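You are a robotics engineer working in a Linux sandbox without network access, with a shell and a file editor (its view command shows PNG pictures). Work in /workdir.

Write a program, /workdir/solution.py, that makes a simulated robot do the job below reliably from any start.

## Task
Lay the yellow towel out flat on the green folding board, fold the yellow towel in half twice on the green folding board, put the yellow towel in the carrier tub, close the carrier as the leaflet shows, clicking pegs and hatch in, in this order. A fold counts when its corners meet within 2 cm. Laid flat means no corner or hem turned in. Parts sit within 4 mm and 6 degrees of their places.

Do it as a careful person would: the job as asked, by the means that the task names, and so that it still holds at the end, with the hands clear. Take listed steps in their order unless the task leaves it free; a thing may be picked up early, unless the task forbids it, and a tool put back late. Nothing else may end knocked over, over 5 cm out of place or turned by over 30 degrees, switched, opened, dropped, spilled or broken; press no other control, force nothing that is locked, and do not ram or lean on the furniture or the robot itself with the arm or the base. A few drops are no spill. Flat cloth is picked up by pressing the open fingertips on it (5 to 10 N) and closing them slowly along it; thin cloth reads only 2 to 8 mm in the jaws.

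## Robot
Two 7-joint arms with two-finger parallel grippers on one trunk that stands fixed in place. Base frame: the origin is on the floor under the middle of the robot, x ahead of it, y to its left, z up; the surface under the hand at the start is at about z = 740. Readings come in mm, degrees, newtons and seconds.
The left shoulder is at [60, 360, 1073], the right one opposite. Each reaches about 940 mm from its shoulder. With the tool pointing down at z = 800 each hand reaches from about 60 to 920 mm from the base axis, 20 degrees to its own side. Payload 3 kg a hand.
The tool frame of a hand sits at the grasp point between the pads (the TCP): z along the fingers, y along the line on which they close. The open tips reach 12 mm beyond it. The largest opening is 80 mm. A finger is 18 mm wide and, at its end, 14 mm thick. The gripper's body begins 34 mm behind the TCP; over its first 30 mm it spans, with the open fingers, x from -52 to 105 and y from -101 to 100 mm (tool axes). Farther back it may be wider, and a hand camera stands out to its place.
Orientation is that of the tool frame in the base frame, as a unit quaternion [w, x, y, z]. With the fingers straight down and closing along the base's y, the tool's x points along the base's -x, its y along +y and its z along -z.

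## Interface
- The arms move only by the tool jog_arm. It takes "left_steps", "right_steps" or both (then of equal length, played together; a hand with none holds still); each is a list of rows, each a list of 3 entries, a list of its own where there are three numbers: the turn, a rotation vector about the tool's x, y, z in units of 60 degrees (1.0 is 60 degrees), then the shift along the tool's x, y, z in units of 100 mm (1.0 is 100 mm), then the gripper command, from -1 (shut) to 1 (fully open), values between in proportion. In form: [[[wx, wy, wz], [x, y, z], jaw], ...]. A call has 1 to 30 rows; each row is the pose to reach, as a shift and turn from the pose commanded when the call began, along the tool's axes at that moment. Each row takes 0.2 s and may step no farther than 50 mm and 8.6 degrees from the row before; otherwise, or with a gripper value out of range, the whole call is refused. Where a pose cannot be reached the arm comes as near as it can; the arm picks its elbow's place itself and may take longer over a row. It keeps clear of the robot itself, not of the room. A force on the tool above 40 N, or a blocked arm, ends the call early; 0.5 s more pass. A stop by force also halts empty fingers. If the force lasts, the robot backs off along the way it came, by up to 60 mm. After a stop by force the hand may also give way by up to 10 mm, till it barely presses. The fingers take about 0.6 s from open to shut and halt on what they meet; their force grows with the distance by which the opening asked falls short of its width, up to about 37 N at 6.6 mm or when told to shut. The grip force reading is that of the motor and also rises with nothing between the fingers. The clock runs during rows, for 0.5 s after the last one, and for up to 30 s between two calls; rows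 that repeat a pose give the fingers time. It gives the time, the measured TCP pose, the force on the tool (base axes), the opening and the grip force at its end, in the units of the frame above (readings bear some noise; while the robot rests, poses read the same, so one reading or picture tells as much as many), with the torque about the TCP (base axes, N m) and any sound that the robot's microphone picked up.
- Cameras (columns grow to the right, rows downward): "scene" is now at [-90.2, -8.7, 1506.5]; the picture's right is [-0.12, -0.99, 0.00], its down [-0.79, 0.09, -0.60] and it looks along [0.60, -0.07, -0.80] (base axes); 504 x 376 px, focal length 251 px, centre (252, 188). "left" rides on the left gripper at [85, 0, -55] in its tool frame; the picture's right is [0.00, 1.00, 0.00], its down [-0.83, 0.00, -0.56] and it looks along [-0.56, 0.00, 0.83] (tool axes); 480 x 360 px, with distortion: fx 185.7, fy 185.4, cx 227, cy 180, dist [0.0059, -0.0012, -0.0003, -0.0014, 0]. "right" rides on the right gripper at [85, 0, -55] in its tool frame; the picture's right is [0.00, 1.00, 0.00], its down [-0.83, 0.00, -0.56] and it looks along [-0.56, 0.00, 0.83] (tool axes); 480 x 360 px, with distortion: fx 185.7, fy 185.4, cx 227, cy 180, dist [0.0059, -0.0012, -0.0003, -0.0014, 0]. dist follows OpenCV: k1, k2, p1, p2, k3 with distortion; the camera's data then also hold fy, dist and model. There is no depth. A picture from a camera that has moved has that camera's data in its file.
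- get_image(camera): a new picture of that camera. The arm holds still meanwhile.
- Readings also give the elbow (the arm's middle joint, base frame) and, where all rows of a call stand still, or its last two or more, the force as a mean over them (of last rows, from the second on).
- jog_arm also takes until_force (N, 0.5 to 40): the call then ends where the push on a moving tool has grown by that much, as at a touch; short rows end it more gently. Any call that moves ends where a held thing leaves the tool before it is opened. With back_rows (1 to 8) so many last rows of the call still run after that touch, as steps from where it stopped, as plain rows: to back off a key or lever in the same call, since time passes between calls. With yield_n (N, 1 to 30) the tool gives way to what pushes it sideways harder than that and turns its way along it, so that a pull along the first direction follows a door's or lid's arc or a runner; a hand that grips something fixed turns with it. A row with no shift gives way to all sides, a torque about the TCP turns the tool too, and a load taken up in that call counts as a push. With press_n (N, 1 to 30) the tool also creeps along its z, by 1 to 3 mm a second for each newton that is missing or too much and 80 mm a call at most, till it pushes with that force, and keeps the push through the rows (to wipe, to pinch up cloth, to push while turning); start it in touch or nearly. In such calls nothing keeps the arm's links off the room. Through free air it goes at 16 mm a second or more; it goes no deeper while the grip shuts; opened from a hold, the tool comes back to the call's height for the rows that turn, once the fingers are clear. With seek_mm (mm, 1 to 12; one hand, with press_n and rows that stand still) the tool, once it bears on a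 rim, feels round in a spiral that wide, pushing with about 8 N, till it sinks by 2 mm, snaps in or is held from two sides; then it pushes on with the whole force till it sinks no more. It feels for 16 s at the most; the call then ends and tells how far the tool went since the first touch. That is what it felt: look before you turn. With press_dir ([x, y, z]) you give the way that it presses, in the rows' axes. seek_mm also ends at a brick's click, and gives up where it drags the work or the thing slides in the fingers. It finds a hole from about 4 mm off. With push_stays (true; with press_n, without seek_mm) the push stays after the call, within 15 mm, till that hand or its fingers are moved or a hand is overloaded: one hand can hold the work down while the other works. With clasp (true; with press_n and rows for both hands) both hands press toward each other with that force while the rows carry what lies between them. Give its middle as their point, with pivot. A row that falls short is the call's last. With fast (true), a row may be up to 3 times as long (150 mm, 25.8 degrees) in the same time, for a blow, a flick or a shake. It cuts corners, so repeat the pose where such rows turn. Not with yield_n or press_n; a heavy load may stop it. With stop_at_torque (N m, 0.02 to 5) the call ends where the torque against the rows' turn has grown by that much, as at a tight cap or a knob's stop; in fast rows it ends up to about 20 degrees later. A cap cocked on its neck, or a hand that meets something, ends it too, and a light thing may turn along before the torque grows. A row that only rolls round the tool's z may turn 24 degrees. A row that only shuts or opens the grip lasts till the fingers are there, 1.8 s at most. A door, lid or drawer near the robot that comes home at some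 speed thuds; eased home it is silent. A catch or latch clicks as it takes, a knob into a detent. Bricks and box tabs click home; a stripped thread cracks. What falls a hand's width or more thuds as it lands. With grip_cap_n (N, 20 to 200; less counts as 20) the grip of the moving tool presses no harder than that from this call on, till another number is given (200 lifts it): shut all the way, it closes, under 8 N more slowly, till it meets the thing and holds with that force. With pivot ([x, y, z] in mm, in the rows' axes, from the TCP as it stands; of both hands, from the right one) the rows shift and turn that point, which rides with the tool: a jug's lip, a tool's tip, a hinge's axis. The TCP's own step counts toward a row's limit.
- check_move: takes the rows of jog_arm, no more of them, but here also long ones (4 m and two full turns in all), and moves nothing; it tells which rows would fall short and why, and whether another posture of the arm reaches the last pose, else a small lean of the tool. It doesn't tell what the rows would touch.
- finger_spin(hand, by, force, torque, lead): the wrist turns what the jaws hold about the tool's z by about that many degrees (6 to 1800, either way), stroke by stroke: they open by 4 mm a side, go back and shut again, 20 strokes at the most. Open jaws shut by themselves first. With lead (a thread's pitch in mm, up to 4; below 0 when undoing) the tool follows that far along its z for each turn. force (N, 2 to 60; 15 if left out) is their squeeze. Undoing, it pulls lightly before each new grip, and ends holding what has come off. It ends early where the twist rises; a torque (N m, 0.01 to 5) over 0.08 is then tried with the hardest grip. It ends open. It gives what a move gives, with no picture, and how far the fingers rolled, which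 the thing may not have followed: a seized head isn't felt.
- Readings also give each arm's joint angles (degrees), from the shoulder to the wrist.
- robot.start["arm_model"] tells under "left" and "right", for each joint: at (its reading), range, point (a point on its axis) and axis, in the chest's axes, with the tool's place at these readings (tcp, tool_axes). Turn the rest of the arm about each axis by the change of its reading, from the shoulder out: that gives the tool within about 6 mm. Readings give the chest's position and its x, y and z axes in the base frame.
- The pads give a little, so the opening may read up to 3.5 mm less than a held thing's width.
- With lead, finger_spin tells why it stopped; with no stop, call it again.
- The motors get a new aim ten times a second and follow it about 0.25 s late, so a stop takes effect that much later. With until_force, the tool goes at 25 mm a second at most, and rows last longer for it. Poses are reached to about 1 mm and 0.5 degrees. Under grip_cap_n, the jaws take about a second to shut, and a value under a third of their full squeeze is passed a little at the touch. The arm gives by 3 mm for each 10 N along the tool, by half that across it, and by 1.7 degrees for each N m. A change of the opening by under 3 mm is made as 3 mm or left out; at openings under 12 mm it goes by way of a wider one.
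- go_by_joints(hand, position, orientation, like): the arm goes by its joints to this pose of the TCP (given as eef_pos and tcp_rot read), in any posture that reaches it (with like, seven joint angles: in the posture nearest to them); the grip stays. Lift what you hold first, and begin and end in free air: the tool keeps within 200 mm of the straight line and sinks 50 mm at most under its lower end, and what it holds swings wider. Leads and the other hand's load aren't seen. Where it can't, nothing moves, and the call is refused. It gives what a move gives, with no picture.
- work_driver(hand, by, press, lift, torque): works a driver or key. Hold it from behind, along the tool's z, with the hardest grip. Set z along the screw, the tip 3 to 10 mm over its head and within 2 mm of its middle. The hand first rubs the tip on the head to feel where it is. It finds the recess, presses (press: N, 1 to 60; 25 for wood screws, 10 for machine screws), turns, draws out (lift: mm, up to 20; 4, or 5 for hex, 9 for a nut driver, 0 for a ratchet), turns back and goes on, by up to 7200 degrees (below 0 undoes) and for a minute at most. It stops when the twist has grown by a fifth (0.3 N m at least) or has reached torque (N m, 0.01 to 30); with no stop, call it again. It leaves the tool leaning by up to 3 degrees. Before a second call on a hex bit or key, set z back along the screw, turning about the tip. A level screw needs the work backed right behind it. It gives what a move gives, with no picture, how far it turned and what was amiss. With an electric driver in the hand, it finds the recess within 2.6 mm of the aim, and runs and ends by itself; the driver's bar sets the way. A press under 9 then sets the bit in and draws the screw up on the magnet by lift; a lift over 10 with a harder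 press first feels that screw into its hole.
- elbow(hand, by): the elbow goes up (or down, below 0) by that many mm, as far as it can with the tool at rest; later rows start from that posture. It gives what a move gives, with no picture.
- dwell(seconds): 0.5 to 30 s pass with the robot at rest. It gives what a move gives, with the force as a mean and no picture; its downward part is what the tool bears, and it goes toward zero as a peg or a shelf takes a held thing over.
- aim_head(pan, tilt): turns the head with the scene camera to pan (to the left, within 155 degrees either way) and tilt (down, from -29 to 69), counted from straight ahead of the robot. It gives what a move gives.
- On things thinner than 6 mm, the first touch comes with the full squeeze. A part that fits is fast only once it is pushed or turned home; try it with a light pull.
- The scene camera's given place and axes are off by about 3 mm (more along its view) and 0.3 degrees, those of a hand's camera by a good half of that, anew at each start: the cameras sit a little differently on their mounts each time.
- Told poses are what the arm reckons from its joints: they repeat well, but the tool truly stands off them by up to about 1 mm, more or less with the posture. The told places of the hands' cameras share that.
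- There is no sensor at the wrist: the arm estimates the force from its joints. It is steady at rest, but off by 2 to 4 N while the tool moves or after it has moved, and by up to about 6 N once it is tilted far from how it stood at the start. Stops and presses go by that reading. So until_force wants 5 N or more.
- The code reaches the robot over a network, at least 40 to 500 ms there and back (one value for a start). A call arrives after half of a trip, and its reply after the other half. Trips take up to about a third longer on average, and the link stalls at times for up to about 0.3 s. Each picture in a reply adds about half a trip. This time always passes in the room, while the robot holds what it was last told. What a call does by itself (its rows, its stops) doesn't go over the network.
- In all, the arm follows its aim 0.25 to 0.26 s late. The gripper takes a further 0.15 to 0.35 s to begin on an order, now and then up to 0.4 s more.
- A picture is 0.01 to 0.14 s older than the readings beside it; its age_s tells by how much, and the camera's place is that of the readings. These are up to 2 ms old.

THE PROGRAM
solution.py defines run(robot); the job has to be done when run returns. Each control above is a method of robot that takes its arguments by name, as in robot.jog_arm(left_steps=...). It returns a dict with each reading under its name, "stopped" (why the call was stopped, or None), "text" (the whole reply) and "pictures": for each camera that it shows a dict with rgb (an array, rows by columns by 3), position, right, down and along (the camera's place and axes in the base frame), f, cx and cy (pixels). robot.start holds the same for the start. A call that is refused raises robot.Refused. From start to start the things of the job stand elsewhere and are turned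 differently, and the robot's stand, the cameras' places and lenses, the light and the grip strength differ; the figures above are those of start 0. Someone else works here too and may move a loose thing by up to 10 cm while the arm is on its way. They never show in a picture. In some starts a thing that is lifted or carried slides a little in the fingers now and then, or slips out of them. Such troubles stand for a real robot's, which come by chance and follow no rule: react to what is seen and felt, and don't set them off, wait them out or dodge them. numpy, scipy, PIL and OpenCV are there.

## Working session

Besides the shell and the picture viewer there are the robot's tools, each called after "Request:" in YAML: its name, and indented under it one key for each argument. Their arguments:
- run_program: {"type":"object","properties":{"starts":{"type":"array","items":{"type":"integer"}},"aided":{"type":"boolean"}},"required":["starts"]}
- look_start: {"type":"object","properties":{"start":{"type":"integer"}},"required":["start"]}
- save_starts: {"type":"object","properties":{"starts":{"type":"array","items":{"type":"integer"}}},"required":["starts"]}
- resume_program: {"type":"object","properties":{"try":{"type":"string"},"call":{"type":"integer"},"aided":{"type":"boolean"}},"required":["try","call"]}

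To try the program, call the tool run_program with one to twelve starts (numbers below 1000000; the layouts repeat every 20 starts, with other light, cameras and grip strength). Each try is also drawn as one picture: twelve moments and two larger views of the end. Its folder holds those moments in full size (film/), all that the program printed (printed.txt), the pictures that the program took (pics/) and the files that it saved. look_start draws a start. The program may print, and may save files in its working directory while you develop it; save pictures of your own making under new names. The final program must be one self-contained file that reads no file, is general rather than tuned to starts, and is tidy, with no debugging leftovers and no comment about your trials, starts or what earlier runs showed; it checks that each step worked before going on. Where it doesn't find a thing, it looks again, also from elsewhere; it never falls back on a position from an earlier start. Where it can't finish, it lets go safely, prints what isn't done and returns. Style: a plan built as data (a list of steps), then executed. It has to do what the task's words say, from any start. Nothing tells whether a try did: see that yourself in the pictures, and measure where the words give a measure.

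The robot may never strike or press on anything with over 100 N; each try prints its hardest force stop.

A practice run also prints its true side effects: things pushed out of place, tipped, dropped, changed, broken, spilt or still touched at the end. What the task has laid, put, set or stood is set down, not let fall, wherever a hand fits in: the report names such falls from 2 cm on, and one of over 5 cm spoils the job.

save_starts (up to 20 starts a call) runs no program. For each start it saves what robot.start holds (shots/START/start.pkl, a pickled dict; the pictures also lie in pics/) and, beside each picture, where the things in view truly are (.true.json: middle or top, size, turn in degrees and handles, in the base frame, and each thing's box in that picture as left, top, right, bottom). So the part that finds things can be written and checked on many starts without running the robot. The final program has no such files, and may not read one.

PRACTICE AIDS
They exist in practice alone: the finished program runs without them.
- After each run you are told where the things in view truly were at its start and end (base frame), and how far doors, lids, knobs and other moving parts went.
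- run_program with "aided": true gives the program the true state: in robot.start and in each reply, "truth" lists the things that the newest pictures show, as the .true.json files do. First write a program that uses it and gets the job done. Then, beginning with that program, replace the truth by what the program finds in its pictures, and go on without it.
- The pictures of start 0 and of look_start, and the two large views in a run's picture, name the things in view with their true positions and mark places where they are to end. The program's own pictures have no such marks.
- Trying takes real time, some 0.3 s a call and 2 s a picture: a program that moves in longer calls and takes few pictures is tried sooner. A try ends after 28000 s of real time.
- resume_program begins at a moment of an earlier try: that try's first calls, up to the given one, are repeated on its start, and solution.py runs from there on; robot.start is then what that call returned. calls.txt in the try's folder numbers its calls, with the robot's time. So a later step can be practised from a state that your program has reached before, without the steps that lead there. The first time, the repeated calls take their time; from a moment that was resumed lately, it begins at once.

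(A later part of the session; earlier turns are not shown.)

```bash
cd /workdir/dev; cat p5_find.py p8_plan.py devtail.py d6.py
```

```text
# ---------------------------------------------------------------- finding the rigid things

def upright(pose, z, yaw=None):
    return level(pose[0, 3], pose[1, 3], z, heading(pose[:, 0]) if yaw is None else yaw)


def best_fit(fits, least):
    """The pose that fits best, if it fits well enough."""
    pose, score = max(fits, key=lambda fit: fit[1], default=(None, 0))
    LASTSCORE[0] = score
    return pose if score >= least else None
LASTSCORE=[0]


def fit_closely(picture, layer, edges, guess, reaches, wall=0.0):
    """Fit on the guess's level; a hand camera then gets to set the height too, as its own is a little off."""
    pose, agree = fit_edges(picture, layer, edges, guess, reaches, wall=wall)
    if picture.hand is not None and agree > 0.2:
        closer, better = fit_edges(picture, layer, edges, pose, reaches[-1:] * 2, (0, 1, 2, 5), wall)
        if abs(closer[2, 3] - pose[2, 3]) < 10:
            return closer, better
    return pose, agree


def find_board(picture, known=()):
    green = picture.colour('green').clip(0, 0.8)
    mask = cv2.dilate(((green > 0.5) | (picture.colour('yellow') > 0.6)).astype(np.uint8), np.ones((3, 3))) > 0
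    guesses = [*known, *(upright(patch, TABLE, wrap(heading(patch[:, 0]) + 90, 180))
                         for patch in picture.patches(mask, BOARD_TOP, (380, 600), (270, 450)))]
    edges = rectangle(150, 205, 16, 10, corner=10)
    return best_fit([fit_closely(picture, green, edges, guess, (40, 14, 6), 16) for guess in guesses], 0.5)


def find_tub(picture, known=()):
    patches = picture.patches(picture.colour('blue') > 0.5, TABLE + 40, (200, 450), (160, 330))
    guesses = [*known, *(upright(patch, TABLE) for patch in patches)]
    edges = rectangle(128, 98, 62, 6, corner=8)
    edges = edges[np.abs(edges[:, 1]) > 24]
    return best_fit([fit_closely(picture, picture.mix(-1, 0, 1), edges, guess, (40, 14, 5), 62)
                     for guess in guesses], 0.5)


def find_cover(picture, known=()):
    """From the blue handle, then the two round holes, then the slots."""
    holes = np.vstack([circle(85, 13.25, PLATE, 18, -1), circle(-80, 24, PLATE, 30, -1)])
    slots = np.vstack([rectangle(28, 2, PLATE, 14, (x, side * y), outward=-1)
                       for x in (-75, 0, 75) for side in (-1, 1) for y in (48, 60, 72)])
    handle = rectangle(7, 35, 110, 4, corner=2)
    guesses, fits = list(known), []
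    for z in {TABLE, known[0][2, 3]} if known else COVER_LEVELS:
        for patch in picture.patches(picture.colour('blue') > 0.5, z + 100, (55, 130), (8, 70)):
            guess = upright(patch, z, heading(patch[:, 0]) + 90)
            guesses.append(fit_edges(picture, picture.mix(-1, 0, 1), handle, guess, (10, 5), wall=9)[0])
    for guess in guesses:
        for end in (guess, guess @ level(0, 0, 0, 180)):
            pose, agree = fit_edges(picture, picture.light, holes, end, (14, 6))
            if picture.hand is not None and agree > 0.3:
                pose, agree = fit_closely(picture, picture.light, np.vstack([holes, slots]), pose, (3.5, 2.5))
            fits.append((pose, agree))
    return best_fit(fits, 0.6)


def find_leaflet(picture, known=()):
    """The sheet's frame, from the tub drawn for its first step and then from its outline."""
    width, height = SHEET
    edges = rectangle(height / 2, width / 2, 0, 12, middle=(height / 2, 0), corner=10)
    drawn = np.array([height / 2 + 45, 145, 0])
    lean = turn(Y, SHEET_LEAN - 90)
    patches = picture.patches(picture.colour('blue') > 0.6, TABLE + (lean @ drawn)[2], (55, 130), (40, 100))
    guesses = [*known, *(frame(patch[:3, 3] - lean @ drawn, lean) for patch in patches)]
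    return best_fit([fit_edges(picture, picture.light, edges, guess, (25, 12, 8)) for guess in guesses], 0.5)


def find_block(picture, kind, known=()):
    _, (half_x, half_y, top) = SHAPES[kind][0]
    wood = picture.colour('wood')
    wood = np.where(wood < 1.9, wood, 0).clip(0, 0.8)
    if kind == 'bottle-block':
        wood = np.maximum(wood, picture.colour('lime').clip(0, 0.8))
    solid = cv2.morphologyEx((wood > 0.5).astype(np.uint8), cv2.MORPH_OPEN, np.ones((3, 3))) > 0
    patches = picture.patches(solid, TABLE + top / 2, (2 * half_x - 15, 2 * half_x + 22), (2 * half_y - 10, 105))
    edges = rectangle(half_x, half_y, top, 6, corner=3)
    return best_fit([fit_edges(picture, wood, edges, guess, (12, 6), wall=top)
                     for guess in [*known, *(upright(patch, TABLE) for patch in patches)]], 0.6)


def part_masks(picture, kind):
    """Where a small part of that kind surely is, and from 0 to 1 how much of each pixel shows one."""
    if kind == 'peg':
        red = picture.colour('red') * (picture.chroma @ [1, 0.85] > 0)
        return (red > 0.42) & (picture.mix(1, -1, 0) > 32), np.clip((red - 0.1) / 0.75, 0, 1)
    green = np.clip((picture.colour('lime') - 0.2) / 0.55, 0, 1)
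    if kind == 'hatch':
        return green > 0.6, green
    tint = cv2.GaussianBlur(picture.chroma, (0, 0), 0.6)
    pale = tint[..., 1] - tint[..., 0]
    pale -= np.median(pale[np.abs(pale) < 0.1])
    pale *= (pale < 0.55) & (tint[..., 1] > -0.04)
    both = np.maximum(np.clip((pale - 0.04) / 0.08, 0, 1), green).astype(np.float32)
    return pale > 0.1, cv2.morphologyEx(both, cv2.MORPH_CLOSE, np.ones((3, 3)))


def lying(x, y, z, yaw):
    """A turned body with its tip toward yaw and its x up."""
    return frame([x, y, z], turn(Z, yaw) @ turn(Y, -90))


def fit_part(picture, mask, kind, guess, turns=(0,)):
    """Fit a lying or standing part on the level of the guess; a lying bottle must show its green cap."""
    x, y, z = guess[:3, 3]
    if abs(guess[2, 2]) > 0.7:
        profile = PROFILES[kind][-2:] if kind == 'bottle' else PROFILES[kind]
        return fit_shape(picture, mask, profile, lambda at: frame([*at, z], guess[:3, :3]), [(x, y)], (4, 4))
    guesses = [(x, y, heading(-guess[:, 2]) + by) for by in turns]
    profile = PROFILES[kind][2:] if kind == 'bottle' else PROFILES[kind]
    pose, overlap = fit_shape(picture, mask, profile, lambda at: lying(at[0], at[1], z, at[2]), guesses, (4, 4, 15))
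    if kind == 'bottle':
        cap = picture.sample(picture.colour('lime'), carry(pose, [lattice([0, 6, 12], [-6, 0, 6], [-35, -38, -41])]))
        overlap -= 0.2 * np.clip(1 - np.nansum(cap) / cap.size / 0.4, 0, 1)
    return pose, overlap


def stances(kind, floor):
    """The ways in which a part can rest on a thing, as poses above its top."""
    if kind == 'hatch':
        return [frame([0, 0, 19.5])]
    if floor == kind + '-block':
        return [frame([0, 0, 8.5 if kind == 'peg' else 42])]
    return [lying(0, 0, RADII[kind], 0)] + [frame([0, 0, 8.5], turn(X, 180))] * (kind == 'peg')


class Eyes:
    """The cameras, and the places of the things as they show them."""

    def __init__(self, robot, hands):
        self.robot, self.hands, self.things = robot, hands, hands.things
        self.white = {}
        self.mounts = {hand: [] for hand in HANDS}

    def take(self, camera):
        raw = self.robot.get_image(camera=camera)['pictures'][camera]
        held = (self.hands.pose(camera), self.hands.opening(camera)) if camera in HANDS else ()
        picture = Picture(raw, self.white.get(camera), *held)
        self.white[camera] = picture.white
        if held:
            mount = picture.place_by_pads() if picture.opening > OPEN - 1 else None
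            if mount is not None:
                self.mounts[camera].append(mount)
            picture.mask_hand()
            if self.mounts[camera]:
                picture.position += picture.hand[:3, :3] @ (np.median(self.mounts[camera], 0) - CAMERA_AT)
        return picture

    def overviews(self, head):
        """Pictures of the whole table: from the head, then from the hands at more and more places."""
        if head:
            for hand in HANDS:
                self.hands.park(hand)
            yield self.take('scene')
        for x, y, yaw in ((480, 230, 0), (620, 400, -30), (620, 60, 0), (420, 450, 0)):
            for hand in self.hands.free():
                rotation = tool(yaw * SIDE[hand], 20 - CAMERA_LEAN)
                self.hands.travel(hand, frame([x, y * SIDE[hand], 1120] - rotation @ CAMERA_AT, rotation), opening=OPEN)
                yield self.take(hand)

    def tops(self):
        """The heights of the level tops on which something may rest."""
        return {'table': TABLE, **{name: pose[2, 3] + SHAPES[name][0][1][2] for name, pose in self.things.items()
                                   if name in ('board', 'cover', 'peg-block', 'bottle-block')}}

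    def floor(self, point):
        """The name of the highest top at a place."""
        over = [(z, name) for name, z in self.tops().items() if name == 'table'
                or (np.abs(carry(np.linalg.inv(self.things[name]), point)[:2]) < SHAPES[name][0][1][:2]).all()]
        return max(over)[1]

    def in_sight(self, picture, point, without):
        sight = point + np.outer(np.arange(15, 300, 8), unit(picture.position - point))
        return clearance(np.hstack([sight, np.zeros((len(sight), 1))])[None], self.hands.obstacles(without))[0] > -4

    def find_part(self, picture, name, known):
        kind = kind_of(name)
        core, mask = part_masks(picture, kind)
        fits = [fit_part(picture, mask, kind, pose) for pose in known]
        sizes = {'peg': ((9, 55), (6, 42)), 'hatch': ((45, 90), (35, 75)), 'bottle': ((32, 135), (25, 70))}[kind]
        for floor, z in self.tops().items():
            for stance in stances(kind, floor):
                for patch in picture.patches(core, z + stance[2, 3], *sizes):
                    if self.floor(patch[:3, 3]) == floor and self.in_sight(picture, patch[:3, 3], [name]):
                        for end in (0, 180)[:1 + (abs(stance[2, 2]) < 0.7)]:
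                            guess = patch @ frame([0, 0, 0], turn(Z, end) @ stance[:3, :3])
                            fits.append(fit_part(picture, mask, kind, guess, range(-75, 90, 25)))
        others = [pose for other, pose in self.things.items() if other != name and kind_of(other) == kind]
        fits = [(pose, overlap - 0.1 * (pose[2, 2] < -0.7) - 0.1 * any(span(pose[:3, 3], old[:3, 3]) > 40 for old in known))
                for pose, overlap in fits if all(span(pose[:3, 3], other[:3, 3]) > 18 for other in others)]
        return best_fit(fits, 0.45 if picture.hand is None else 0.55)

    def find(self, picture, name):
        """Note a thing's place if the picture shows it."""
        known = [self.things[name]] if name in self.things else []
        seen = picture.seen
        if name != 'leaflet' and 'leaflet' in self.things:
            picture.seen = seen & ~picture.cover_up(carry(self.things['leaflet'], lattice([22, 300], [-205, 205], [0])), 0)
        if kind_of(name) in PROFILES:
            pose = self.find_part(picture, name, known)
        elif name == 'cover':
            pose = find_cover(picture, known)
        elif name.endswith('block'):
            pose = find_block(picture, name, known)
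        else:
            pose = {'board': find_board, 'tub': find_tub, 'leaflet': find_leaflet}[name](picture, known)
        picture.seen = seen
        if pose is not None and name in ('board', 'tub', 'cover'):
            rest = min(COVER_LEVELS if name == 'cover' else [TABLE], key=lambda z: abs(z - pose[2, 3]))
            pose = upright(pose, rest) if abs(rest - pose[2, 3]) < 4 or name != 'cover' else pose
        if pose is not None:
            self.things[name] = pose
        return pose is not None

    def survey(self, needed, wanted=(), head=True):
        """Look over the table till all that is needed has been seen."""
        missing = set(needed)
        for count, picture in enumerate(self.overviews(head)):
            for name in (*wanted, *needed):
                if (name in missing or name in wanted) and self.find(picture, name):
                    missing.discard(name)
            if not missing and (count >= 2 or not wanted):
                return
        raise Trouble(f"not to be seen: {', '.join(sorted(missing))}")

    def take_stock(self):
        self.survey(['board', 'tub', 'cover'], ['leaflet', 'peg-block', 'bottle-block', *list(HOMES)[1:]])

    def shift_of(self, name):
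        """How a large thing has been moved since it was looked at, as far as the head can tell."""
        before = self.things[name]
        if not self.find(self.take('scene'), name) or span(self.things[name][:3, 3], before[:3, 3]) < 20:
            self.things[name] = before
        return self.things[name] @ np.linalg.inv(before)

    def look(self, name, hands=None):
        """Look at a thing from close by, searching for it first if it is not where it was."""
        distance, height = {'board': (330, 16), 'tub': (230, 62), 'cover': (230, PLATE)}.get(name, (180, 0))
        for attempt in range(4):
            if name in self.things:
                before = self.things[name][:3, 3]
                hand, pose, angles = self.hands.viewpoint(before + height * Z, distance, hands or self.hands.free(),
                                                          slant=0 if height else 17, without=[name])
                self.hands.travel(hand, pose, angles, opening=OPEN)
                if self.find(self.take(hand), name):
                    if span(self.things[name][:3, 3], before) < 45:
                        return self.things[name]
                    continue
            self.survey([name], head=attempt == 0)
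        raise Trouble(f'the {name} cannot be made out')


# ---------------------------------------------------------------- the job

# back: how many steps earlier the work is taken up again after trouble.
Step = collections.namedtuple('Step', 'words worker action arguments back', defaults=((), 0))

PLAN = [
    Step('find the things', 'eyes', 'take_stock'),
    Step('lay the towel out flat on the board', 'towel', 'lay_flat'),
    Step('fold the towel in half', 'towel', 'fold_once', back=1),
    Step('bring the corners of the first fold together', 'towel', 'even_up', back=2),
    Step('make room for the second fold', 'job', 'make_room'),
    Step('fold the towel in half again', 'towel', 'fold_twice', back=2),
    Step('bring the corners of the second fold together', 'towel', 'match_corners'),
    Step('put the towel in the tub', 'towel', 'stow'),
    Step('see that the towel lies in the tub', 'towel', 'check_stowed', back=1),
    Step('set the cover on the tub', 'parts', 'place', ('cover',)),
    Step('click the near peg in', 'parts', 'click_in', ('peg near',)),
    Step('click the far peg in', 'parts', 'click_in', ('peg far',)),
    Step('click the hatch in', 'parts', 'click_in', ('hatch',)),
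    Step('stand the bottle in the cover', 'parts', 'place', ('bottle',)),
    Step('take the hands away', 'job', 'retire'),
]
TRIES = 4


class Job:
    """Works through a plan, trying a step again after trouble."""

    def __init__(self, robot):
        self.hands = Hands(robot)
        self.eyes = Eyes(robot, self.hands)
        self.towel, self.parts, self.job = Towel(self.hands, self.eyes), Parts(self.hands, self.eyes), self
        self.setbacks = (Trouble, robot.Refused, ValueError, IndexError, KeyError, cv2.error)

    def make_room(self):
        for _ in range(3):
            self.eyes.look('cover')
            movable = [name for name in self.towel.in_the_way() if name in HOMES]
            if not movable:
                return
            self.eyes.look(movable[0])
            self.parts.put_aside(movable[0], -self.towel.shape.left)

    def retire(self):
        for hand in HANDS:
            self.hands.park(hand)

    def attempt(self, action, *arguments):
        """Run an action; tells what went wrong, if anything did."""
        try:
            action(*arguments)
        except self.setbacks as setback:
            log('TROUBLE', repr(setback), '' if isinstance(setback, Trouble) else traceback.format_exc()[-600:])
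            return str(setback) or repr(setback)
        return None

    def recover(self):
        """Set down what is held, and leave the hands open and off the things."""
        for action in (self.parts.put_back, self.towel.release, self.hands.lift_off):
            self.attempt(action)

    def execute(self, plan):
        """Gives the steps that are not done."""
        failures, number = collections.Counter(), 0
        while number < len(plan):
            step = plan[number]
            log('==', step.words, self.hands.robot.n)
            trouble = self.attempt(getattr(getattr(self, step.worker), step.action), *step.arguments)
            if trouble is None:
                number += 1
                continue
            print(f'Could not {step.words}: {trouble}.')
            self.recover()
            failures[number] += 1
            if failures[number] == TRIES:
                self.attempt(self.retire)
                break
            number -= step.back
        return plan[number:]


def run(robot):
    left = Job(robot).execute(PLAN)
    print('Not done: ' + '; '.join(step.words for step in left) + '.' if left else 'The job is done.')


# ================================================================ development only
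import pickle, time, traceback, builtins
def log(*a):
    with open('log.txt', 'a') as f:
        f.write(' '.join(np.array2string(x, precision=1, suppress_small=True, max_line_width=300, separator=',').replace(' ', '').replace('\n', '') if isinstance(x, np.ndarray) else f'{x:.1f}' if isinstance(x, float) else str(x) for x in a) + '\n')
class Spy:
    def __init__(s, robot):
        s.r, s.start, s.Refused, s.n, s.last, s.truth = robot, robot.start, robot.Refused, 0, robot.start, robot.start.get('truth')
    def __getattr__(s, name):
        def call(**kw):
            s.n += 1
            try:
                r = getattr(s.r, name)(**kw)
            except s.Refused as e:
                log(f'#{s.n}', name, 'REFUSED', str(e)[:200]); raise
            if name == 'get_image':
                if 'truth' in r: s.truth = r['truth']
                p = dict(r['pictures'][kw['camera']]); p['rgb'] = cv2.imencode('.png', p['rgb'])[1]
                pickle.dump(dict(cam=kw['camera'], pic=p, truth=r.get('truth'), reading={k: v for k, v in s.last.items() if k not in ('pictures', 'truth', 'text')}), open(f'shot{s.n:03d}.pkl', 'wb'))
                log(f'#{s.n} picture', kw['camera'])
            elif 'time' in r:
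                s.last = r
                hs = [kw['hand']] if 'hand' in kw else [h for h in HANDS if h + '_steps' in kw]
                extra = {k: v for k, v in kw.items() if k not in ('left_steps', 'right_steps', 'hand', 'position', 'orientation', 'like')}
                for h in hs:
                    log(f'#{s.n} t{r["time"]:.0f}', name[:3], h[0], np.array(r[h + '_eef_pos']), 'F', np.array(r[h + '_contact_force']).round().astype(int), 'op', r[h + '_opening'], 'g', round(r[h + '_gripper_force']), 'J', np.round(r[h + '_joint angles']).astype(int), ('like %s' % np.round(kw['like']).astype(int).tolist()) if 'like' in kw and np.abs(np.array(kw['like']) - r[h + '_joint angles']).max() > 8 else '', extra or '')
                for l in r['text'].split('\n'):
                    if not l.startswith(('left_', 'right_', 'chest', 'head', 'time', 'left joints', 'right joints', 'truth', 'stops so far')): log('    |', l[:260])
            return r
        return call
    def true(s, name):
        t = [x for x in s.truth or [] if x['name'] == name]
        t = [x for x in t if 'centre' in x] or [dict(x, centre=x['top']) for x in t]
        return t or [x for x in s.start.get('truth') or [] if x['name'] == name and 'centre' in x]
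    def towel(s):
        t = [x for x in s.truth or [] if x['name'] == 'yellow towel' and 'own_corners' in x]
        if t:
            C = np.array(t[0]['own_corners']); d = lambda i, j: round(float(np.linalg.norm((C[i] - C[j])[:2])), 1)
            g = max(d(i, j) for i in range(4) for j in range(4)); I = lambda v: v.round().astype(int)
            if g < 80: log('   TRUE4 BL', I(C[1]), 'TL', I(C[2] - C[1]), 'TR', I(C[3] - C[1]), 'BR', I(C[0] - C[1]), 'GAP', g)
            elif d(1, 2) < 80: log('   TRUE2 B', I(C[[1, 0], :2]), 'T-B', I((C[[2, 3]] - C[[1, 0]])[:, :2]))
            else: log('   TRUE1', I(C[[2, 3, 0, 1], :2]))
MODEL = {'left': {'at': [4.62, 5.75, 3.71, 122.81, -0.43, 51.37, 8.68], 'range': [[-164.0, 164.0], [-99.0, 99.0], [-164.0, 164.0], [6.0, 174.0], [-164.0, 164.0], [-33.0, 179.0], [-209.0, 119.0]], 'point': [[60.0, 360.0, 0.0], [60.0, 360.0, 0.0], [91.6, 357.4, 314.4], [172.8, 345.5, 306.2], [520.6, 293.5, 131.4], [520.6, 293.5, 131.4], [607.8, 280.3, 24.5]], 'axis': [[0.0, 0.0, -1.0], [0.0806, 0.9967, 0.0], [-0.0999, 0.0081, -0.995], [0.1447, 0.9895, -0.0065], [-0.7732, 0.1172, 0.6232], [0.1494, 0.9888, -0.0006], [-0.0013, 0.0008, 1.0]], 'slides': [False, False, False, False, False, False, False], 'tcp': [607.9, 280.2, -75.5], 'tool_axes': [[-1.0, -0.0015, -0.0013], [-0.0015, 1.0, -0.0008], [0.0013, -0.0008, -1.0]]}, 'right': {'at': [15.6, 4.52, 5.15, 116.25, -0.47, 59.26, 20.98], 'range': [[-164.0, 164.0], [-99.0, 99.0], [-164.0, 164.0], [6.0, 174.0], [-164.0, 164.0], [-33.0, 179.0], [-209.0, 119.0]], 'point': [[60.0, -360.0, 0.0], [60.0, -360.0, 0.0], [84.0, -353.3, 315.0], [160.9, -324.1, 308.6], [508.6, -191.5, 183.1], [508.6, -191.5, 183.1], [590.8, -160.0, 76.1]], 'axis': [[0.0, 0.0, 1.0], [-0.2689, 0.9632, 0.0], [0.0758, 0.0212, 0.9969], [-0.3541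, 0.9352, 0.0071], [0.8025, 0.3077, -0.5113], [-0.358, 0.9337, 0.0], [-0.0001, -0.0001, -1.0]], 'slides': [False, False, False, False, False, False, False], 'tcp': [590.8, -160.0, -23.9], 'tool_axes': [[-1.0, 0.0, 0.0001], [0.0, 1.0, -0.0001], [-0.0001, -0.0001, -1.0]]}}
def resumed(robot):
    """Hands etc. for a resumed try; things from the truth."""
    robot = Spy(robot)
    r = robot.dwell(seconds=0.5); robot.start = dict(r, arm_model=MODEL)
    H = Hands(robot); E = Eyes(robot, H)
    for h in HANDS: H.grip[h] = min(80, max(0, round(H.opening(h))))
    return robot, H, E, Towel(H, E), Parts(H, E)
NAMES = {'cover': 'carrier cover', 'tub': 'carrier tub', 'peg': 'cover peg', 'hatch': 'feeding hatch', 'bottle': 'drinking bottle'}
def report(robot, H, *names):
    for n in names:
        log('   TRUE', n, *[np.round(t['centre']).astype(int) for t in robot.true(NAMES[kind_of(n)])])
NAMES = {'cover': 'carrier cover', 'tub': 'carrier tub', 'peg': 'cover peg', 'hatch': 'feeding hatch', 'bottle': 'drinking bottle'}
def run(robot):
    robot = Spy(robot); job = Job(robot)
    left = job.execute(PLAN)
    if left and len(left) > 6:
        log('NOT DONE', left[0].words); left = job.execute(PLAN[-6:])
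    log('END', robot.n, robot.last['time'], [s.words for s in left])
    print(len(left), 'steps left')
```

```bash
cd /workdir/dev; cat p6_towel.py
```

```text
# ---------------------------------------------------------------- the towel

LONG, WIDE, LAYER = 356.0, 258.0, 3.7
STRIPE, STRIPE_PITCH = 16.0, 60.0
WHITE_HEM, YELLOW_HEM = -5.0, 7.0
OVERHANG, UPPER_LEFT = (8.0, 4.0), 13.0
TUB_ROOM = 76.0

End = collections.namedtuple('End', 'corner ahead inside')


def tip(points, direction):
    """The corner of a patch that juts out farthest in a direction."""
    depths = points @ direction
    return points[depths > depths.max() - 4].mean(0) + 2.5 * direction


class Outline:
    """The towel from above. Sides: near, right, far, left; corner i begins side i, counter-clockwise."""

    def __init__(self, picture, base, half, z):
        """base is the frame of the dark thing on which the towel lies, half its half sizes."""
        steps = np.arange(-320.0, 320.0)
        local = lattice(steps, steps, [z - base[2, 3]]).reshape(len(steps), len(steps), 3)
        grid = carry(base, local)
        yellow, red, warmth = (picture.sample(layer, grid) for layer in
                               (picture.colour('yellow'), picture.rgb[..., 0], picture.chroma @ [1, -1]))
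        core = cv2.morphologyEx((yellow > 0.62).astype(np.uint8), cv2.MORPH_OPEN, np.ones((4, 4)))
        if core.sum() < 4000:
            raise Trouble('the towel is not to be seen')
        red = np.nan_to_num(red)
        red *= cv2.blur(core.astype(np.float32), (91, 91)) / (cv2.blur(red * core, (91, 91)) + 1e-3)
        beside = (cv2.dilate(core, np.ones((53, 1))) > 0) & (warmth > 0.09) & (np.abs(yellow - 0.36) > 0.09)
        cloth = (core > 0) | (red > 0.68) & (beside | (np.abs(local[..., :2]) < np.subtract(half, 5)).all(-1))
        cloth = cv2.morphologyEx(cloth.astype(np.uint8), cv2.MORPH_OPEN, np.ones((3, 7)))
        _, labels = cv2.connectedComponents(cv2.morphologyEx(cloth, cv2.MORPH_CLOSE, np.ones((9, 7))))
        mask = (labels == np.bincount(labels[core > 0]).argmax()).astype(np.uint8)
        rim = tuple(max(cv2.findContours(mask, cv2.RETR_EXTERNAL, cv2.CHAIN_APPROX_NONE)[0], key=len)[:, 0, ::-1].T)
        self.eye = picture.position
        self.points, self.yellow, self.rim = grid[mask > 0], core[mask > 0] > 0, grid[rim]
        self.hidden = (cv2.dilate(np.isnan(yellow).astype(np.uint8), np.ones((7, 7)))[rim] > 0).mean()
        shade = cv2.morphologyEx(cv2.blur(red, (5, 5)), cv2.MORPH_BLACKHAT, np.ones((1, 31)))
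        shade = np.clip(shade - 0.08, 1e-6, None) * cv2.erode(mask, np.ones((15, 15)))
        self.ridge = np.tensordot(shade, grid, 2) / max(shade.sum(), 1e-9)
        yaw = heading(base[:, 0])
        yaw += wrap(cv2.minAreaRect(self.rim[:, :2].astype(np.float32))[2] - yaw, 90)
        self.normals = np.array([toward(yaw + 180 + 90 * side) for side in range(4)])
        self.ahead, self.left = self.normals[2:]
        self.diagonals = unit(self.normals + np.roll(self.normals, 1, 0))
        self.corners = np.array([tip(self.points, diagonal) for diagonal in self.diagonals])
        self.blunt = (self.points @ self.diagonals.T > (self.corners * self.diagonals).sum(1) - 20).sum(0) / 400
        self.centre = at_height((self.rim @ self.normals.T).max(0) @ self.normals / 2, z)

    def lengths(self):
        return np.linalg.norm(np.roll(self.corners, -1, 0) - self.corners, axis=1)

    def along(self, side, share):
        return self.corners[side] * (1 - share) + self.corners[(side + 1) % 4] * share

    def raised(self, points, z):
        """Where points truly are if they lie at that height."""
        return self.eye + (points - self.eye) * (z - self.eye[2]) / (self.centre[2] - self.eye[2])

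    def flap(self):
        """For a corner that is turned in: where it lies and where it belongs. None if there is none."""
        corner = self.blunt.argmax()
        neighbour, way = self.corners[3 - corner], self.normals[0 if corner < 2 else 2]
        offsets = self.rim - neighbour
        side = offsets[(np.abs(offsets @ way - 55) < 35) & (np.abs(offsets @ self.left) < 25)]
        slope, _ = np.polyfit(side @ way, side @ self.left, 1)
        proper = neighbour + WIDE * unit(way + slope * self.left)
        distances = np.linalg.norm(self.raised(self.rim, BOARD_TOP + 11) - proper, axis=1)
        if self.blunt[corner] < 1.7 or distances.min() < 22:
            return None
        inward = unit(self.rim[distances < distances.min() + 6].mean(0) - proper)
        return proper + (2 * distances.min() - 14) * inward, proper

    def misplacement(self, side):
        """How the two corners of a side would have to move to make a true rectangle with the opposite side."""
        ends, across = self.corners[[side, side - 3]], self.corners[[side - 1, side - 2]]
        return across + (WIDE, LONG)[side % 2] * np.cross(unit(across[1] - across[0]), Z) - ends

    def end(self, end, hem, z):
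        """The top layer at the left (0) or right (1) near corner, by its stripes; hem is where its first one begins.

        Gives its corner, and how far that lies ahead of and inside what shows of the layers under it.
        """
        out = self.normals[3 - 2 * end]
        depths, inside = self.points @ self.ahead, (self.corners[end] - self.points) @ out

        def matches(edge, chosen, depth):
            behind = depths[chosen] - edge
            return ((behind - hem) % STRIPE_PITCH < STRIPE) != self.yellow[chosen], (behind > 1) & (behind < depth)

        strip, near = (inside > 20) & (inside < 38), inside < 38
        edge = max(depths[strip].min() + np.arange(-6, 40, 0.5),
                   key=lambda edge: np.logical_and(*matches(edge, strip, 90)).sum())
        agree, band = matches(edge, near, 33)
        columns = np.histogram(inside[near][agree & band], np.arange(-12, 39, 2))[0]
        top = 38 - 2 * np.clip(columns / 32 - 1, 0, 0.7).sum() / 0.7
        outer = 38 - band.sum() / 32
        corner = self.corners[end] + (edge - self.corners[end] @ self.ahead) * self.ahead - top * out
        front = np.percentile(depths[near & self.yellow], 0.5)
        ahead = edge - front if depths[strip].max() - edge < WIDE / 2 + 10 else -26.0
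        corner, = self.raised(corner[None], z)
        return End(corner, ahead, (self.corners[end] - corner) @ out - outer)


def arc(start, end, height, count):
    return [start + (end - start) * (1 - np.cos(angle)) / 2 + height * np.sin(angle) * Z
            for angle in np.linspace(0, np.pi, count + 1)[1:]]


def lay(start, way, drop, count):
    """Points along which hanging cloth is drawn out as it is lowered."""
    return [start + way * (share + np.sin(share * np.pi / 2)) / 2 - drop * share * Z
            for share in np.linspace(0, 1, count + 1)[1:]]


class Towel:
    """Smoothing, folding and stowing the towel."""

    def __init__(self, hands, eyes):
        self.hands, self.eyes, self.things = hands, eyes, hands.things
        self.place = self.shape = self.ends = self.aim = None

    def look(self, layers, base='board', hands=HANDS, whole=True):
        """The outline from straight above, with nothing of it behind the fingers."""
        z = (BOARD_TOP if base == 'board' else TABLE + 4) + LAYER * layers
        if self.place is None:
            self.place = self.things[base][:3, 3]
        for attempt in range(3):
            height = {1: 290, 2: 220, 4: 200}[layers] + 40 * attempt
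            views = []
            for lean in (16, 23, 30):
                rotation = tool(0, lean - CAMERA_LEAN)
                eye = at_height(self.place, z + height) - 1.3 * height * np.tan(np.radians(lean - 14)) * X
                views.append(frame(eye - rotation @ CAMERA_AT, rotation))
            hand, number, angles = self.hands.choose(hands, [[view] for view in views], OPEN, np.arange(3) / 3)
            self.hands.travel(hand, views[number], angles, OPEN, alone=whole)
            picture = self.eyes.take(hand)
            self.eyes.find(picture, base)
            shape = self.shape = Outline(picture, self.things[base], SHAPES[base][0][1][:2], z)
            self.place = shape.centre
            log('SHAPE', shape.corners[:, :2].round().astype(int), 'len', shape.lengths().round().astype(int), 'blunt', shape.blunt, 'hid', shape.hidden * 100, 'area', len(shape.points) / 1000)
            self.eyes.robot.towel()
            if shape.hidden < 0.02 or not whole:
                return shape
        raise Trouble('the towel cannot be seen whole')

    def postures(self, hands, points, closing, opening, **options):
        """Choose the hand and how it faces for work along some points, with the jaws closing that way (or any)."""
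        yaws = range(-135, 181, 45) if closing is None else heading(closing) + np.array([-90, 90])
        choices = lattice(yaws, (0, -12, 12))
        turns = [tool(yaw, lean) for yaw, lean in choices]
        courses = [[frame(point, rotation) for point in [points[0] + 45 * Z, *points]] for rotation in turns]
        hand, number, angles = self.hands.choose(hands, courses, opening, np.abs(choices[:, 1]) / 8)
        self.hands.travel(hand, courses[number][0], angles, opening, **options)
        return hand, turns[number]

    def press(self, poses, force):
        """Put the open fingertips on the cloth."""
        if self.hands.through({hand: [shifted(pose, 4 * Z)] for hand, pose in poses.items()}, step=14):
            raise Trouble('something is in the way above the towel')
        self.hands.follow({hand: [(self.hands.pose(hand), self.hands.grip[hand])] * 6 for hand in poses}, press_n=force)

    def gather(self, paths, force):
        """Shut the jaws along the cloth; a stop on the way only means that the cloth gave."""
        for _ in range(5):
            if not self.hands.follow(paths, press_n=force):
                return
            widest = max(self.hands.opening(hand) for hand in paths)
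            for hand, path in paths.items():
                path = [row for row in path if row[1] < widest - 1] or path[-3:]
                paths[hand] = [(shifted(pose, (self.hands.pose(hand) - path[0][0])[2, 3] * Z), opening)
                               for pose, opening in path]

    def pinch(self, poses, force):
        self.press(poses, force)
        openings = [*np.arange(self.hands.grip[next(iter(poses))] - 3.5, 0, -3.5), 0, 0, 0, 0]
        self.gather({hand: [(self.hands.pose(hand), opening) for opening in openings] for hand in poses}, force)

    def check_hold(self, hands, least):
        if any(self.hands.opening(hand) < least for hand in hands):
            raise Trouble('the towel is not in the jaws')

    def sweep(self, ways):
        """Carry cloth through points, one row for each."""
        stopped = self.hands.follow({hand: [(frame(point, rotation), 0) for point in points]
                                     for hand, (points, rotation) in ways.items()})
        if stopped:
            raise Trouble(f'with the towel, the hand was {stopped}')

    def let_go(self, hands, openings, away=0.0):
        self.hands.jaws(hands, *openings)
        self.hands.through({hand: [shifted(self.hands.pose(hand), away + rise * Z) for rise in (30, 70)]
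                            for hand in hands}, step=15)

    def drag(self, ways, opening, layers):
        """Slide the top layer under the fingertips; each way is a start, a shift and how the jaws lie."""
        poses, shifts = {}, {}
        for hands, (start, shift, closing) in ways.items():
            start = at_height(start, BOARD_TOP + layers * LAYER + TIP)
            hand, rotation = self.postures(hands, [start, start + shift], closing, opening, alone=len(ways) == 1)
            poses[hand], shifts[hand] = frame(start, rotation), shift
        self.press(poses, 6)
        self.hands.through({hand: [shifted(self.hands.pose(hand), shifts[hand])] for hand in poses}, step=5, press_n=6)
        self.hands.through({hand: [shifted(self.hands.pose(hand), 45 * Z)] for hand in poses}, step=15)

    def pull(self, shape, side, shift):
        """Drag a side by its middle; the first part of the way only takes up slack."""
        out = shape.normals[side]
        log('PULL', side, shift)
        self.drag({HANDS: (shape.along(side, 0.5) - 14 * out, shift + 5 * out, np.cross(Z, out))}, OPEN, 1)

    def turn_out(self, point, proper):
        """Pinch a corner that is turned in and lay it in its place."""
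        out = unit(proper - point)
        start = at_height(point + 16 * out, BOARD_TOP + 2 * LAYER + TIP)
        way = proper - point - 37 * out
        log('FLAP', point, proper)
        hand, rotation = self.postures(HANDS, [start, start + way + 10 * Z], out, 34)
        self.pinch({hand: frame(start, rotation)}, 6)
        start = self.hands.pose(hand)[:3, 3]
        if self.hands.opening(hand) > 1.2:
            rises = ((0, 25), (0.5, 55), (1, 10))
            self.hands.through({hand: [frame(start + share * way + rise * Z, rotation) for share, rise in rises]}, step=15)
        self.let_go([hand], [40] * 4, 10 * out)

    def smooth(self, shape, short):
        """Draw out the rucks across a side that falls short of its length, toward the end that they are nearer."""
        side = short.argmax()
        end = max((side - 1) % 4, (side + 1) % 4, key=lambda end: (shape.ridge - shape.centre) @ shape.normals[end])
        if short[side - 2] > 18:
            return self.pull(shape, end, min(shape.misplacement(end), key=np.linalg.norm))
        end = max((side - 1) % 4, (side + 1) % 4, key=lambda end: self.lag(shape, side, end))
        corner = end if end == (side + 1) % 4 else side
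        log('CORNER', corner, end, short[side])
        self.drag({HANDS: (shape.corners[corner] - 36 * shape.diagonals[corner],
                           short[side] * shape.normals[end], None)}, 8, 1)

    def lag(self, shape, side, end):
        """How far the corner between a side and an end lags behind the rest of that end."""
        corner = end if end == (side + 1) % 4 else side
        return np.percentile(shape.rim @ shape.normals[end], 96) - shape.corners[corner] @ shape.normals[end]

    def lay_flat(self):
        for _ in range(10):
            shape = self.look(1)
            flap, short = shape.flap(), np.array([LONG, WIDE, LONG, WIDE]) - shape.lengths()
            local = carry(np.linalg.inv(self.things['board']), shape.corners)[:, :2]
            room = np.array(SHAPES['board'][0][1][:2])
            inward = np.clip(-room - local.min(0), 0, None) - np.clip(local.max(0) - room, 0, None)
            if flap:
                self.turn_out(*flap)
            elif short.max() > 9:
                self.smooth(shape, short)
            elif np.abs(inward).max() > 10:
                shift = self.things['board'][:3, :2] @ inward
                self.pull(shape, (shape.normals @ shift).argmax(), shift)
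            else:
                return
        raise Trouble('the towel does not come to lie flat')

    def end_poses(self, edge, inward, rotation, layers, wide, most):
        """The closing of a grasp over an edge: the inner finger pins the stack, the outer one shoves from the board."""
        thick, side = layers * LAYER + 0.2, np.sign(rotation[:, 1] @ inward)
        inner = at_height(edge + (wide - 9) * inward, BOARD_TOP + thick)
        rows = []
        for opening in [*np.arange(wide, 0, -3.5), 0, 0, 0]:
            gap = max(opening, 16 + 2 * layers)
            rolled = turn(np.cross(inward, Z), min(most, np.degrees(np.arcsin(thick / (gap + 14))))) @ rotation
            rows.append((frame(inner - rolled @ [0, side * gap / 2, TIP], rolled), opening))
        return rows

    def take_edge(self, hands, edge, inward, layers, wide, most, ends, force=7):
        """Grasp all layers at an edge; ends gives, for a way of facing, the poses that the hand has to reach next."""
        leans = (0, -8, 8)
        turns = [tool(heading(inward) + side, lean) for lean in leans for side in (-90, 90)]
        options = [self.end_poses(edge, inward, rotation, layers, wide, most) for rotation in turns]
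        courses = [[shifted(rows[0][0], 50 * Z), *(shifted(rows[at][0], 4 * Z) for at in (0, -1)), *ends(rotation)]
                   for rows, rotation in zip(options, turns)]
        hand, number, angles = self.hands.choose(hands, courses, 40, np.repeat(np.abs(leans), 2) / 5)
        rows = options[number]
        self.hands.travel(hand, courses[number][0], angles, wide)
        self.press({hand: rows[0][0]}, force)
        sunk = (self.hands.pose(hand) - rows[0][0])[2, 3] * Z
        self.gather({hand: [(shifted(pose, sunk), opening) for pose, opening in rows[1:]]}, force)
        self.check_hold([hand], 1.5 * layers)
        return hand, turns[number]

    def fold_once(self):
        """Lift the towel by its long middle line with both hands, and lay the two hanging halves down together."""
        shape = self.shape
        board, ahead, left = self.things['board'], shape.ahead, shape.left
        points = {LEFT: shape.along(3, 0.5) - 28 * left, RIGHT: shape.along(1, 0.5) + 28 * left}
        points = {hand: at_height(point - ahead, BOARD_TOP + LAYER + TIP) for hand, point in points.items()}
        move = at_height(carry(board, [np.clip(550 - board[0, 3], 40, 100), 24, 0]) - shape.centre, 0)
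        turns = {hand: self.postures([hand], [point, point + move + 6 * Z], ahead, 44, alone=False)[1]
                 for hand, point in points.items()}
        self.pinch({hand: frame(point, turns[hand]) for hand, point in points.items()}, 7)
        self.check_hold(HANDS, 3)
        ways = {}
        for hand, point in points.items():
            start = self.hands.pose(hand)[:3, 3]
            top = at_height(point + move - 138 * ahead + 1.5 * SIDE[hand] * left, BOARD_TOP + TIP + 142)
            touched = top + 35 * ahead - 29 * Z
            ways[hand] = ([*np.linspace(start, start + 142 * Z, 8)[1:], *np.linspace(start + 142 * Z, top, 7)[1:],
                           *np.linspace(top, touched, 5)[1:], *lay(touched, 110 * ahead, 103, 14)], turns[hand])
        self.sweep(ways)
        self.let_go(HANDS, (12, 24, 36, 36, 36))
        self.place = shape.centre + move - WIDE / 4 * ahead

    def even_up(self):
        """Slide the corners of the upper layer onto those of the lower one.

        Freshly laid, the upper layer hangs over a little and hides the lower one. It will also be the inner one of
        the next fold and come out too long, and half of that is shared out now.
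        """
        for count in range(6):
            shape = self.look(2)
            ends = self.ends = [shape.end(end, WHITE_HEM, BOARD_TOP + z) for end, z in enumerate((18, 9.5))]
            log('LAYERS', *[x for end in ends for x in (end.corner[:2], end.ahead, end.inside)])
            if shape.lengths()[[1, 3]].max() > 0.75 * WIDE:
                raise Trouble('the towel has not been folded')
            aheads = [overhang * (count == 0) if -20 < end.ahead < -4 else 0 if abs(end.ahead) < 6 else -end.ahead
                      for end, overhang in zip(ends, OVERHANG)]
            across = 0 if abs(aheads[1]) > 6 else UPPER_LEFT - ends[1].inside
            if abs(across) < 5 and not any(aheads):
                return
            self.drag({(hand,): (end.corner + 30 * shape.ahead - 26 * SIDE[hand] * shape.left,
                                 1.08 * (across * shape.left + ahead * shape.ahead), shape.ahead)
                       for hand, end, ahead in zip(HANDS, ends, aheads)}, 16, 2)
        raise Trouble('the corners of the first fold do not meet')

    def right_edge(self):
        """Where the once-folded towel is taken for the second fold."""
        corner = self.ends[1].corner - self.ends[1].inside * self.shape.left
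        return corner + 56 * unit(at_height(self.shape.corners[2] - corner, 0))

    def in_the_way(self):
        """The things that the hand would meet when it takes the right end."""
        rows = self.end_poses(self.right_edge(), self.shape.left, tool(heading(self.shape.ahead)), 2, 60, 13)
        balls = posed(hand_balls(40), [pose for pose, _ in rows])
        return [name for name, pose in self.things.items() if name != 'board'
                and clearance(balls, [box(pose, *corners) for corners in SHAPES[kind_of(name)]]).min() < 8]

    def fold_twice(self):
        """Take both layers at the right end, draw the towel clear of the tub, and lay that end on the left one."""
        hands, (left, right), edge = self.hands, self.ends, self.right_edge()
        inward = unit(at_height(left.corner - right.corner, 0))
        draw = max(TUB_ROOM + SHAPES['tub'][0][1][1] + carry(np.linalg.inv(self.things['tub']), left.corner)[1], 0)
        hand, rotation = self.take_edge([RIGHT], edge, inward, 2, 60, 13, lambda rotation: [
            frame(at_height(edge + way * inward, BOARD_TOP + 36), rotation) for way in (30 - draw, LONG - 57 - draw)])
        start = hands.pose(hand)[:3, 3] + 18 * Z
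        hands.move(hand, frame(start, rotation), step=5)
        self.check_hold([hand], 5)
        start -= (draw + 8) * inward
        hands.move(hand, frame(start, rotation), step=8)
        self.check_hold([hand], 5)
        self.place = left.corner - draw * inward
        shape = self.look(2, hands=[LEFT], whole=False)
        left = shape.end(0, WHITE_HEM, BOARD_TOP + 18)
        hands.park(LEFT)
        self.aim = left.corner - max(left.ahead / 2, -2) * shape.ahead - 4 * inward
        log('AIM', draw, left.corner[:2], left.ahead, self.aim[:2])
        goal = at_height(self.aim + 54 * np.cross(inward, Z) - 54 * inward, BOARD_TOP + 36)
        self.sweep({hand: (arc(start, goal, 108, 24), rotation)})
        self.let_go([hand], (20, 35, 45, 45, 45))
        self.place = self.aim + WIDE / 4 * shape.ahead - LONG / 4 * inward

    def match_corners(self):
        """See that the top corner lies on the others, and slide it there if it does not."""
        for _ in range(4):
            shape = self.look(4)
            if np.abs(shape.lengths() - np.tile([LONG, WIDE], 2) / 2).max() > 45:
                raise Trouble('the towel has not been folded twice')
            top = shape.end(0, YELLOW_HEM, BOARD_TOP + 22)
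            miss = at_height(self.aim - top.corner, 0)
            log('TOP', *top, 'miss', miss)
            if np.linalg.norm(miss) < 8:
                return
            self.drag({HANDS: (top.corner + 40 * shape.ahead - 36 * shape.left, 1.08 * miss, shape.ahead)}, 16, 4)
        raise Trouble('the corners of the second fold do not meet')

    def stow(self):
        """Take all four layers across their corners, and draw the hanging towel out on the floor of the tub."""
        hands, tub = self.hands, self.eyes.look('tub')
        shape = self.look(4)
        along = unit(shape.corners[1] - shape.corners[0])
        inward = unit(along + np.cross(Z, along))
        point = at_height(shape.corners[0] + 28 * inward, BOARD_TOP + TIP)
        held = unit(at_height(point - shape.centre, 0))
        hang = ((point - shape.corners) @ held).max()
        courses, choices = [], lattice((0, 180), (0, -10, 10, -20, 20), (-90, 90))
        for facing, lean, spin in choices:
            rotation = tool(heading(inward) + facing, lean)
            quarter = turn(Z, heading(tub[:, 0]) + spin - heading(np.cross(Z, along)))
            take = frame(point + TIP * rotation[:, 2] * [-1, -1, 0] + 9 * abs(rotation[2, 0]) * Z, rotation)
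            end = at_height(tub[:3, 3] + quarter @ (take[:3, 3] - shape.centre), TABLE + 37)
            top = at_height(end - (hang - 10) * quarter @ held, TABLE + TIP + 12 + hang)
            courses.append([shifted(take, 50 * Z), shifted(take, 5 * Z), frame(top + 50 * Z, quarter @ rotation),
                            frame(end + 50 * Z, quarter @ rotation)])
        hand, number, angles = hands.choose(HANDS, courses, OPEN, np.abs(choices[:, 1]) / 10)
        above, take, top, end = (shifted(pose, -lift * Z) for pose, lift in zip(courses[number], (0, 5, 50, 50)))
        hands.travel(hand, above, angles, OPEN)
        self.pinch({hand: take}, 5)
        log('STOW', held, hang, top[:3, 3], end[:3, 3], hand, take[:3, 2] * 100)
        self.check_hold([hand], 6)
        start = hands.pose(hand)
        hands.move(hand, *(shifted(start, -share * hang * held + up * (hang + 70) * Z)
                           for share, up in ((0.05, 0.15), (0.3, 0.45), (0.55, 0.75), (0.7, 1))), step=15)
        self.check_hold([hand], 1.5)
        hands.move(hand, shifted(top, 60 * Z), step=20, hold=3, within=15)
        change = self.eyes.shift_of('tub')
        self.eyes.robot.towel(); log('SHIFT', change[:2, 3])
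        top, end = change @ top, change @ end
        hands.move(hand, shifted(top, 60 * Z), top, step=12, within=15)
        rotation, top, end = top[:3, :3], top[:3, 3], end[:3, 3]
        touched = top + 0.25 * at_height(end - top, 0) - 0.2 * hang * Z
        self.sweep({hand: ([*np.linspace(top, touched, 6)[1:],
                            *lay(touched, at_height(end - touched, 0), (touched - end)[2], 14)], rotation)})
        self.let_go([hand], (25, 35, 45, 55, 60, 60))
        self.place = self.things['tub'][:3, 3]

    def check_stowed(self):
        shape = self.look(4, 'tub')
        inside = np.abs(carry(np.linalg.inv(self.things['tub']), shape.points)[:, :2]) < SHAPES['tub'][0][1][:2]
        if inside.all(1).mean() < 0.97:
            raise Trouble('the towel does not lie in the tub')

    def release(self):
        """Lower what cloth a hand still holds, and open it."""
        hands = self.hands
        shut = [hand for hand in hands.free() if hands.grip[hand] < 10]
        holding = [hand for hand in shut if hands.opening(hand) > 1.2]
        if holding:
            hands.through({hand: [shifted(hands.pose(hand), min(BOARD_TOP + 36 - hands.pose(hand)[2, 3], 0) * Z)]
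                           for hand in holding}, step=6, until_force=8)
        if shut:
            self.let_go(shut, (15, 30, 40, 40))
```

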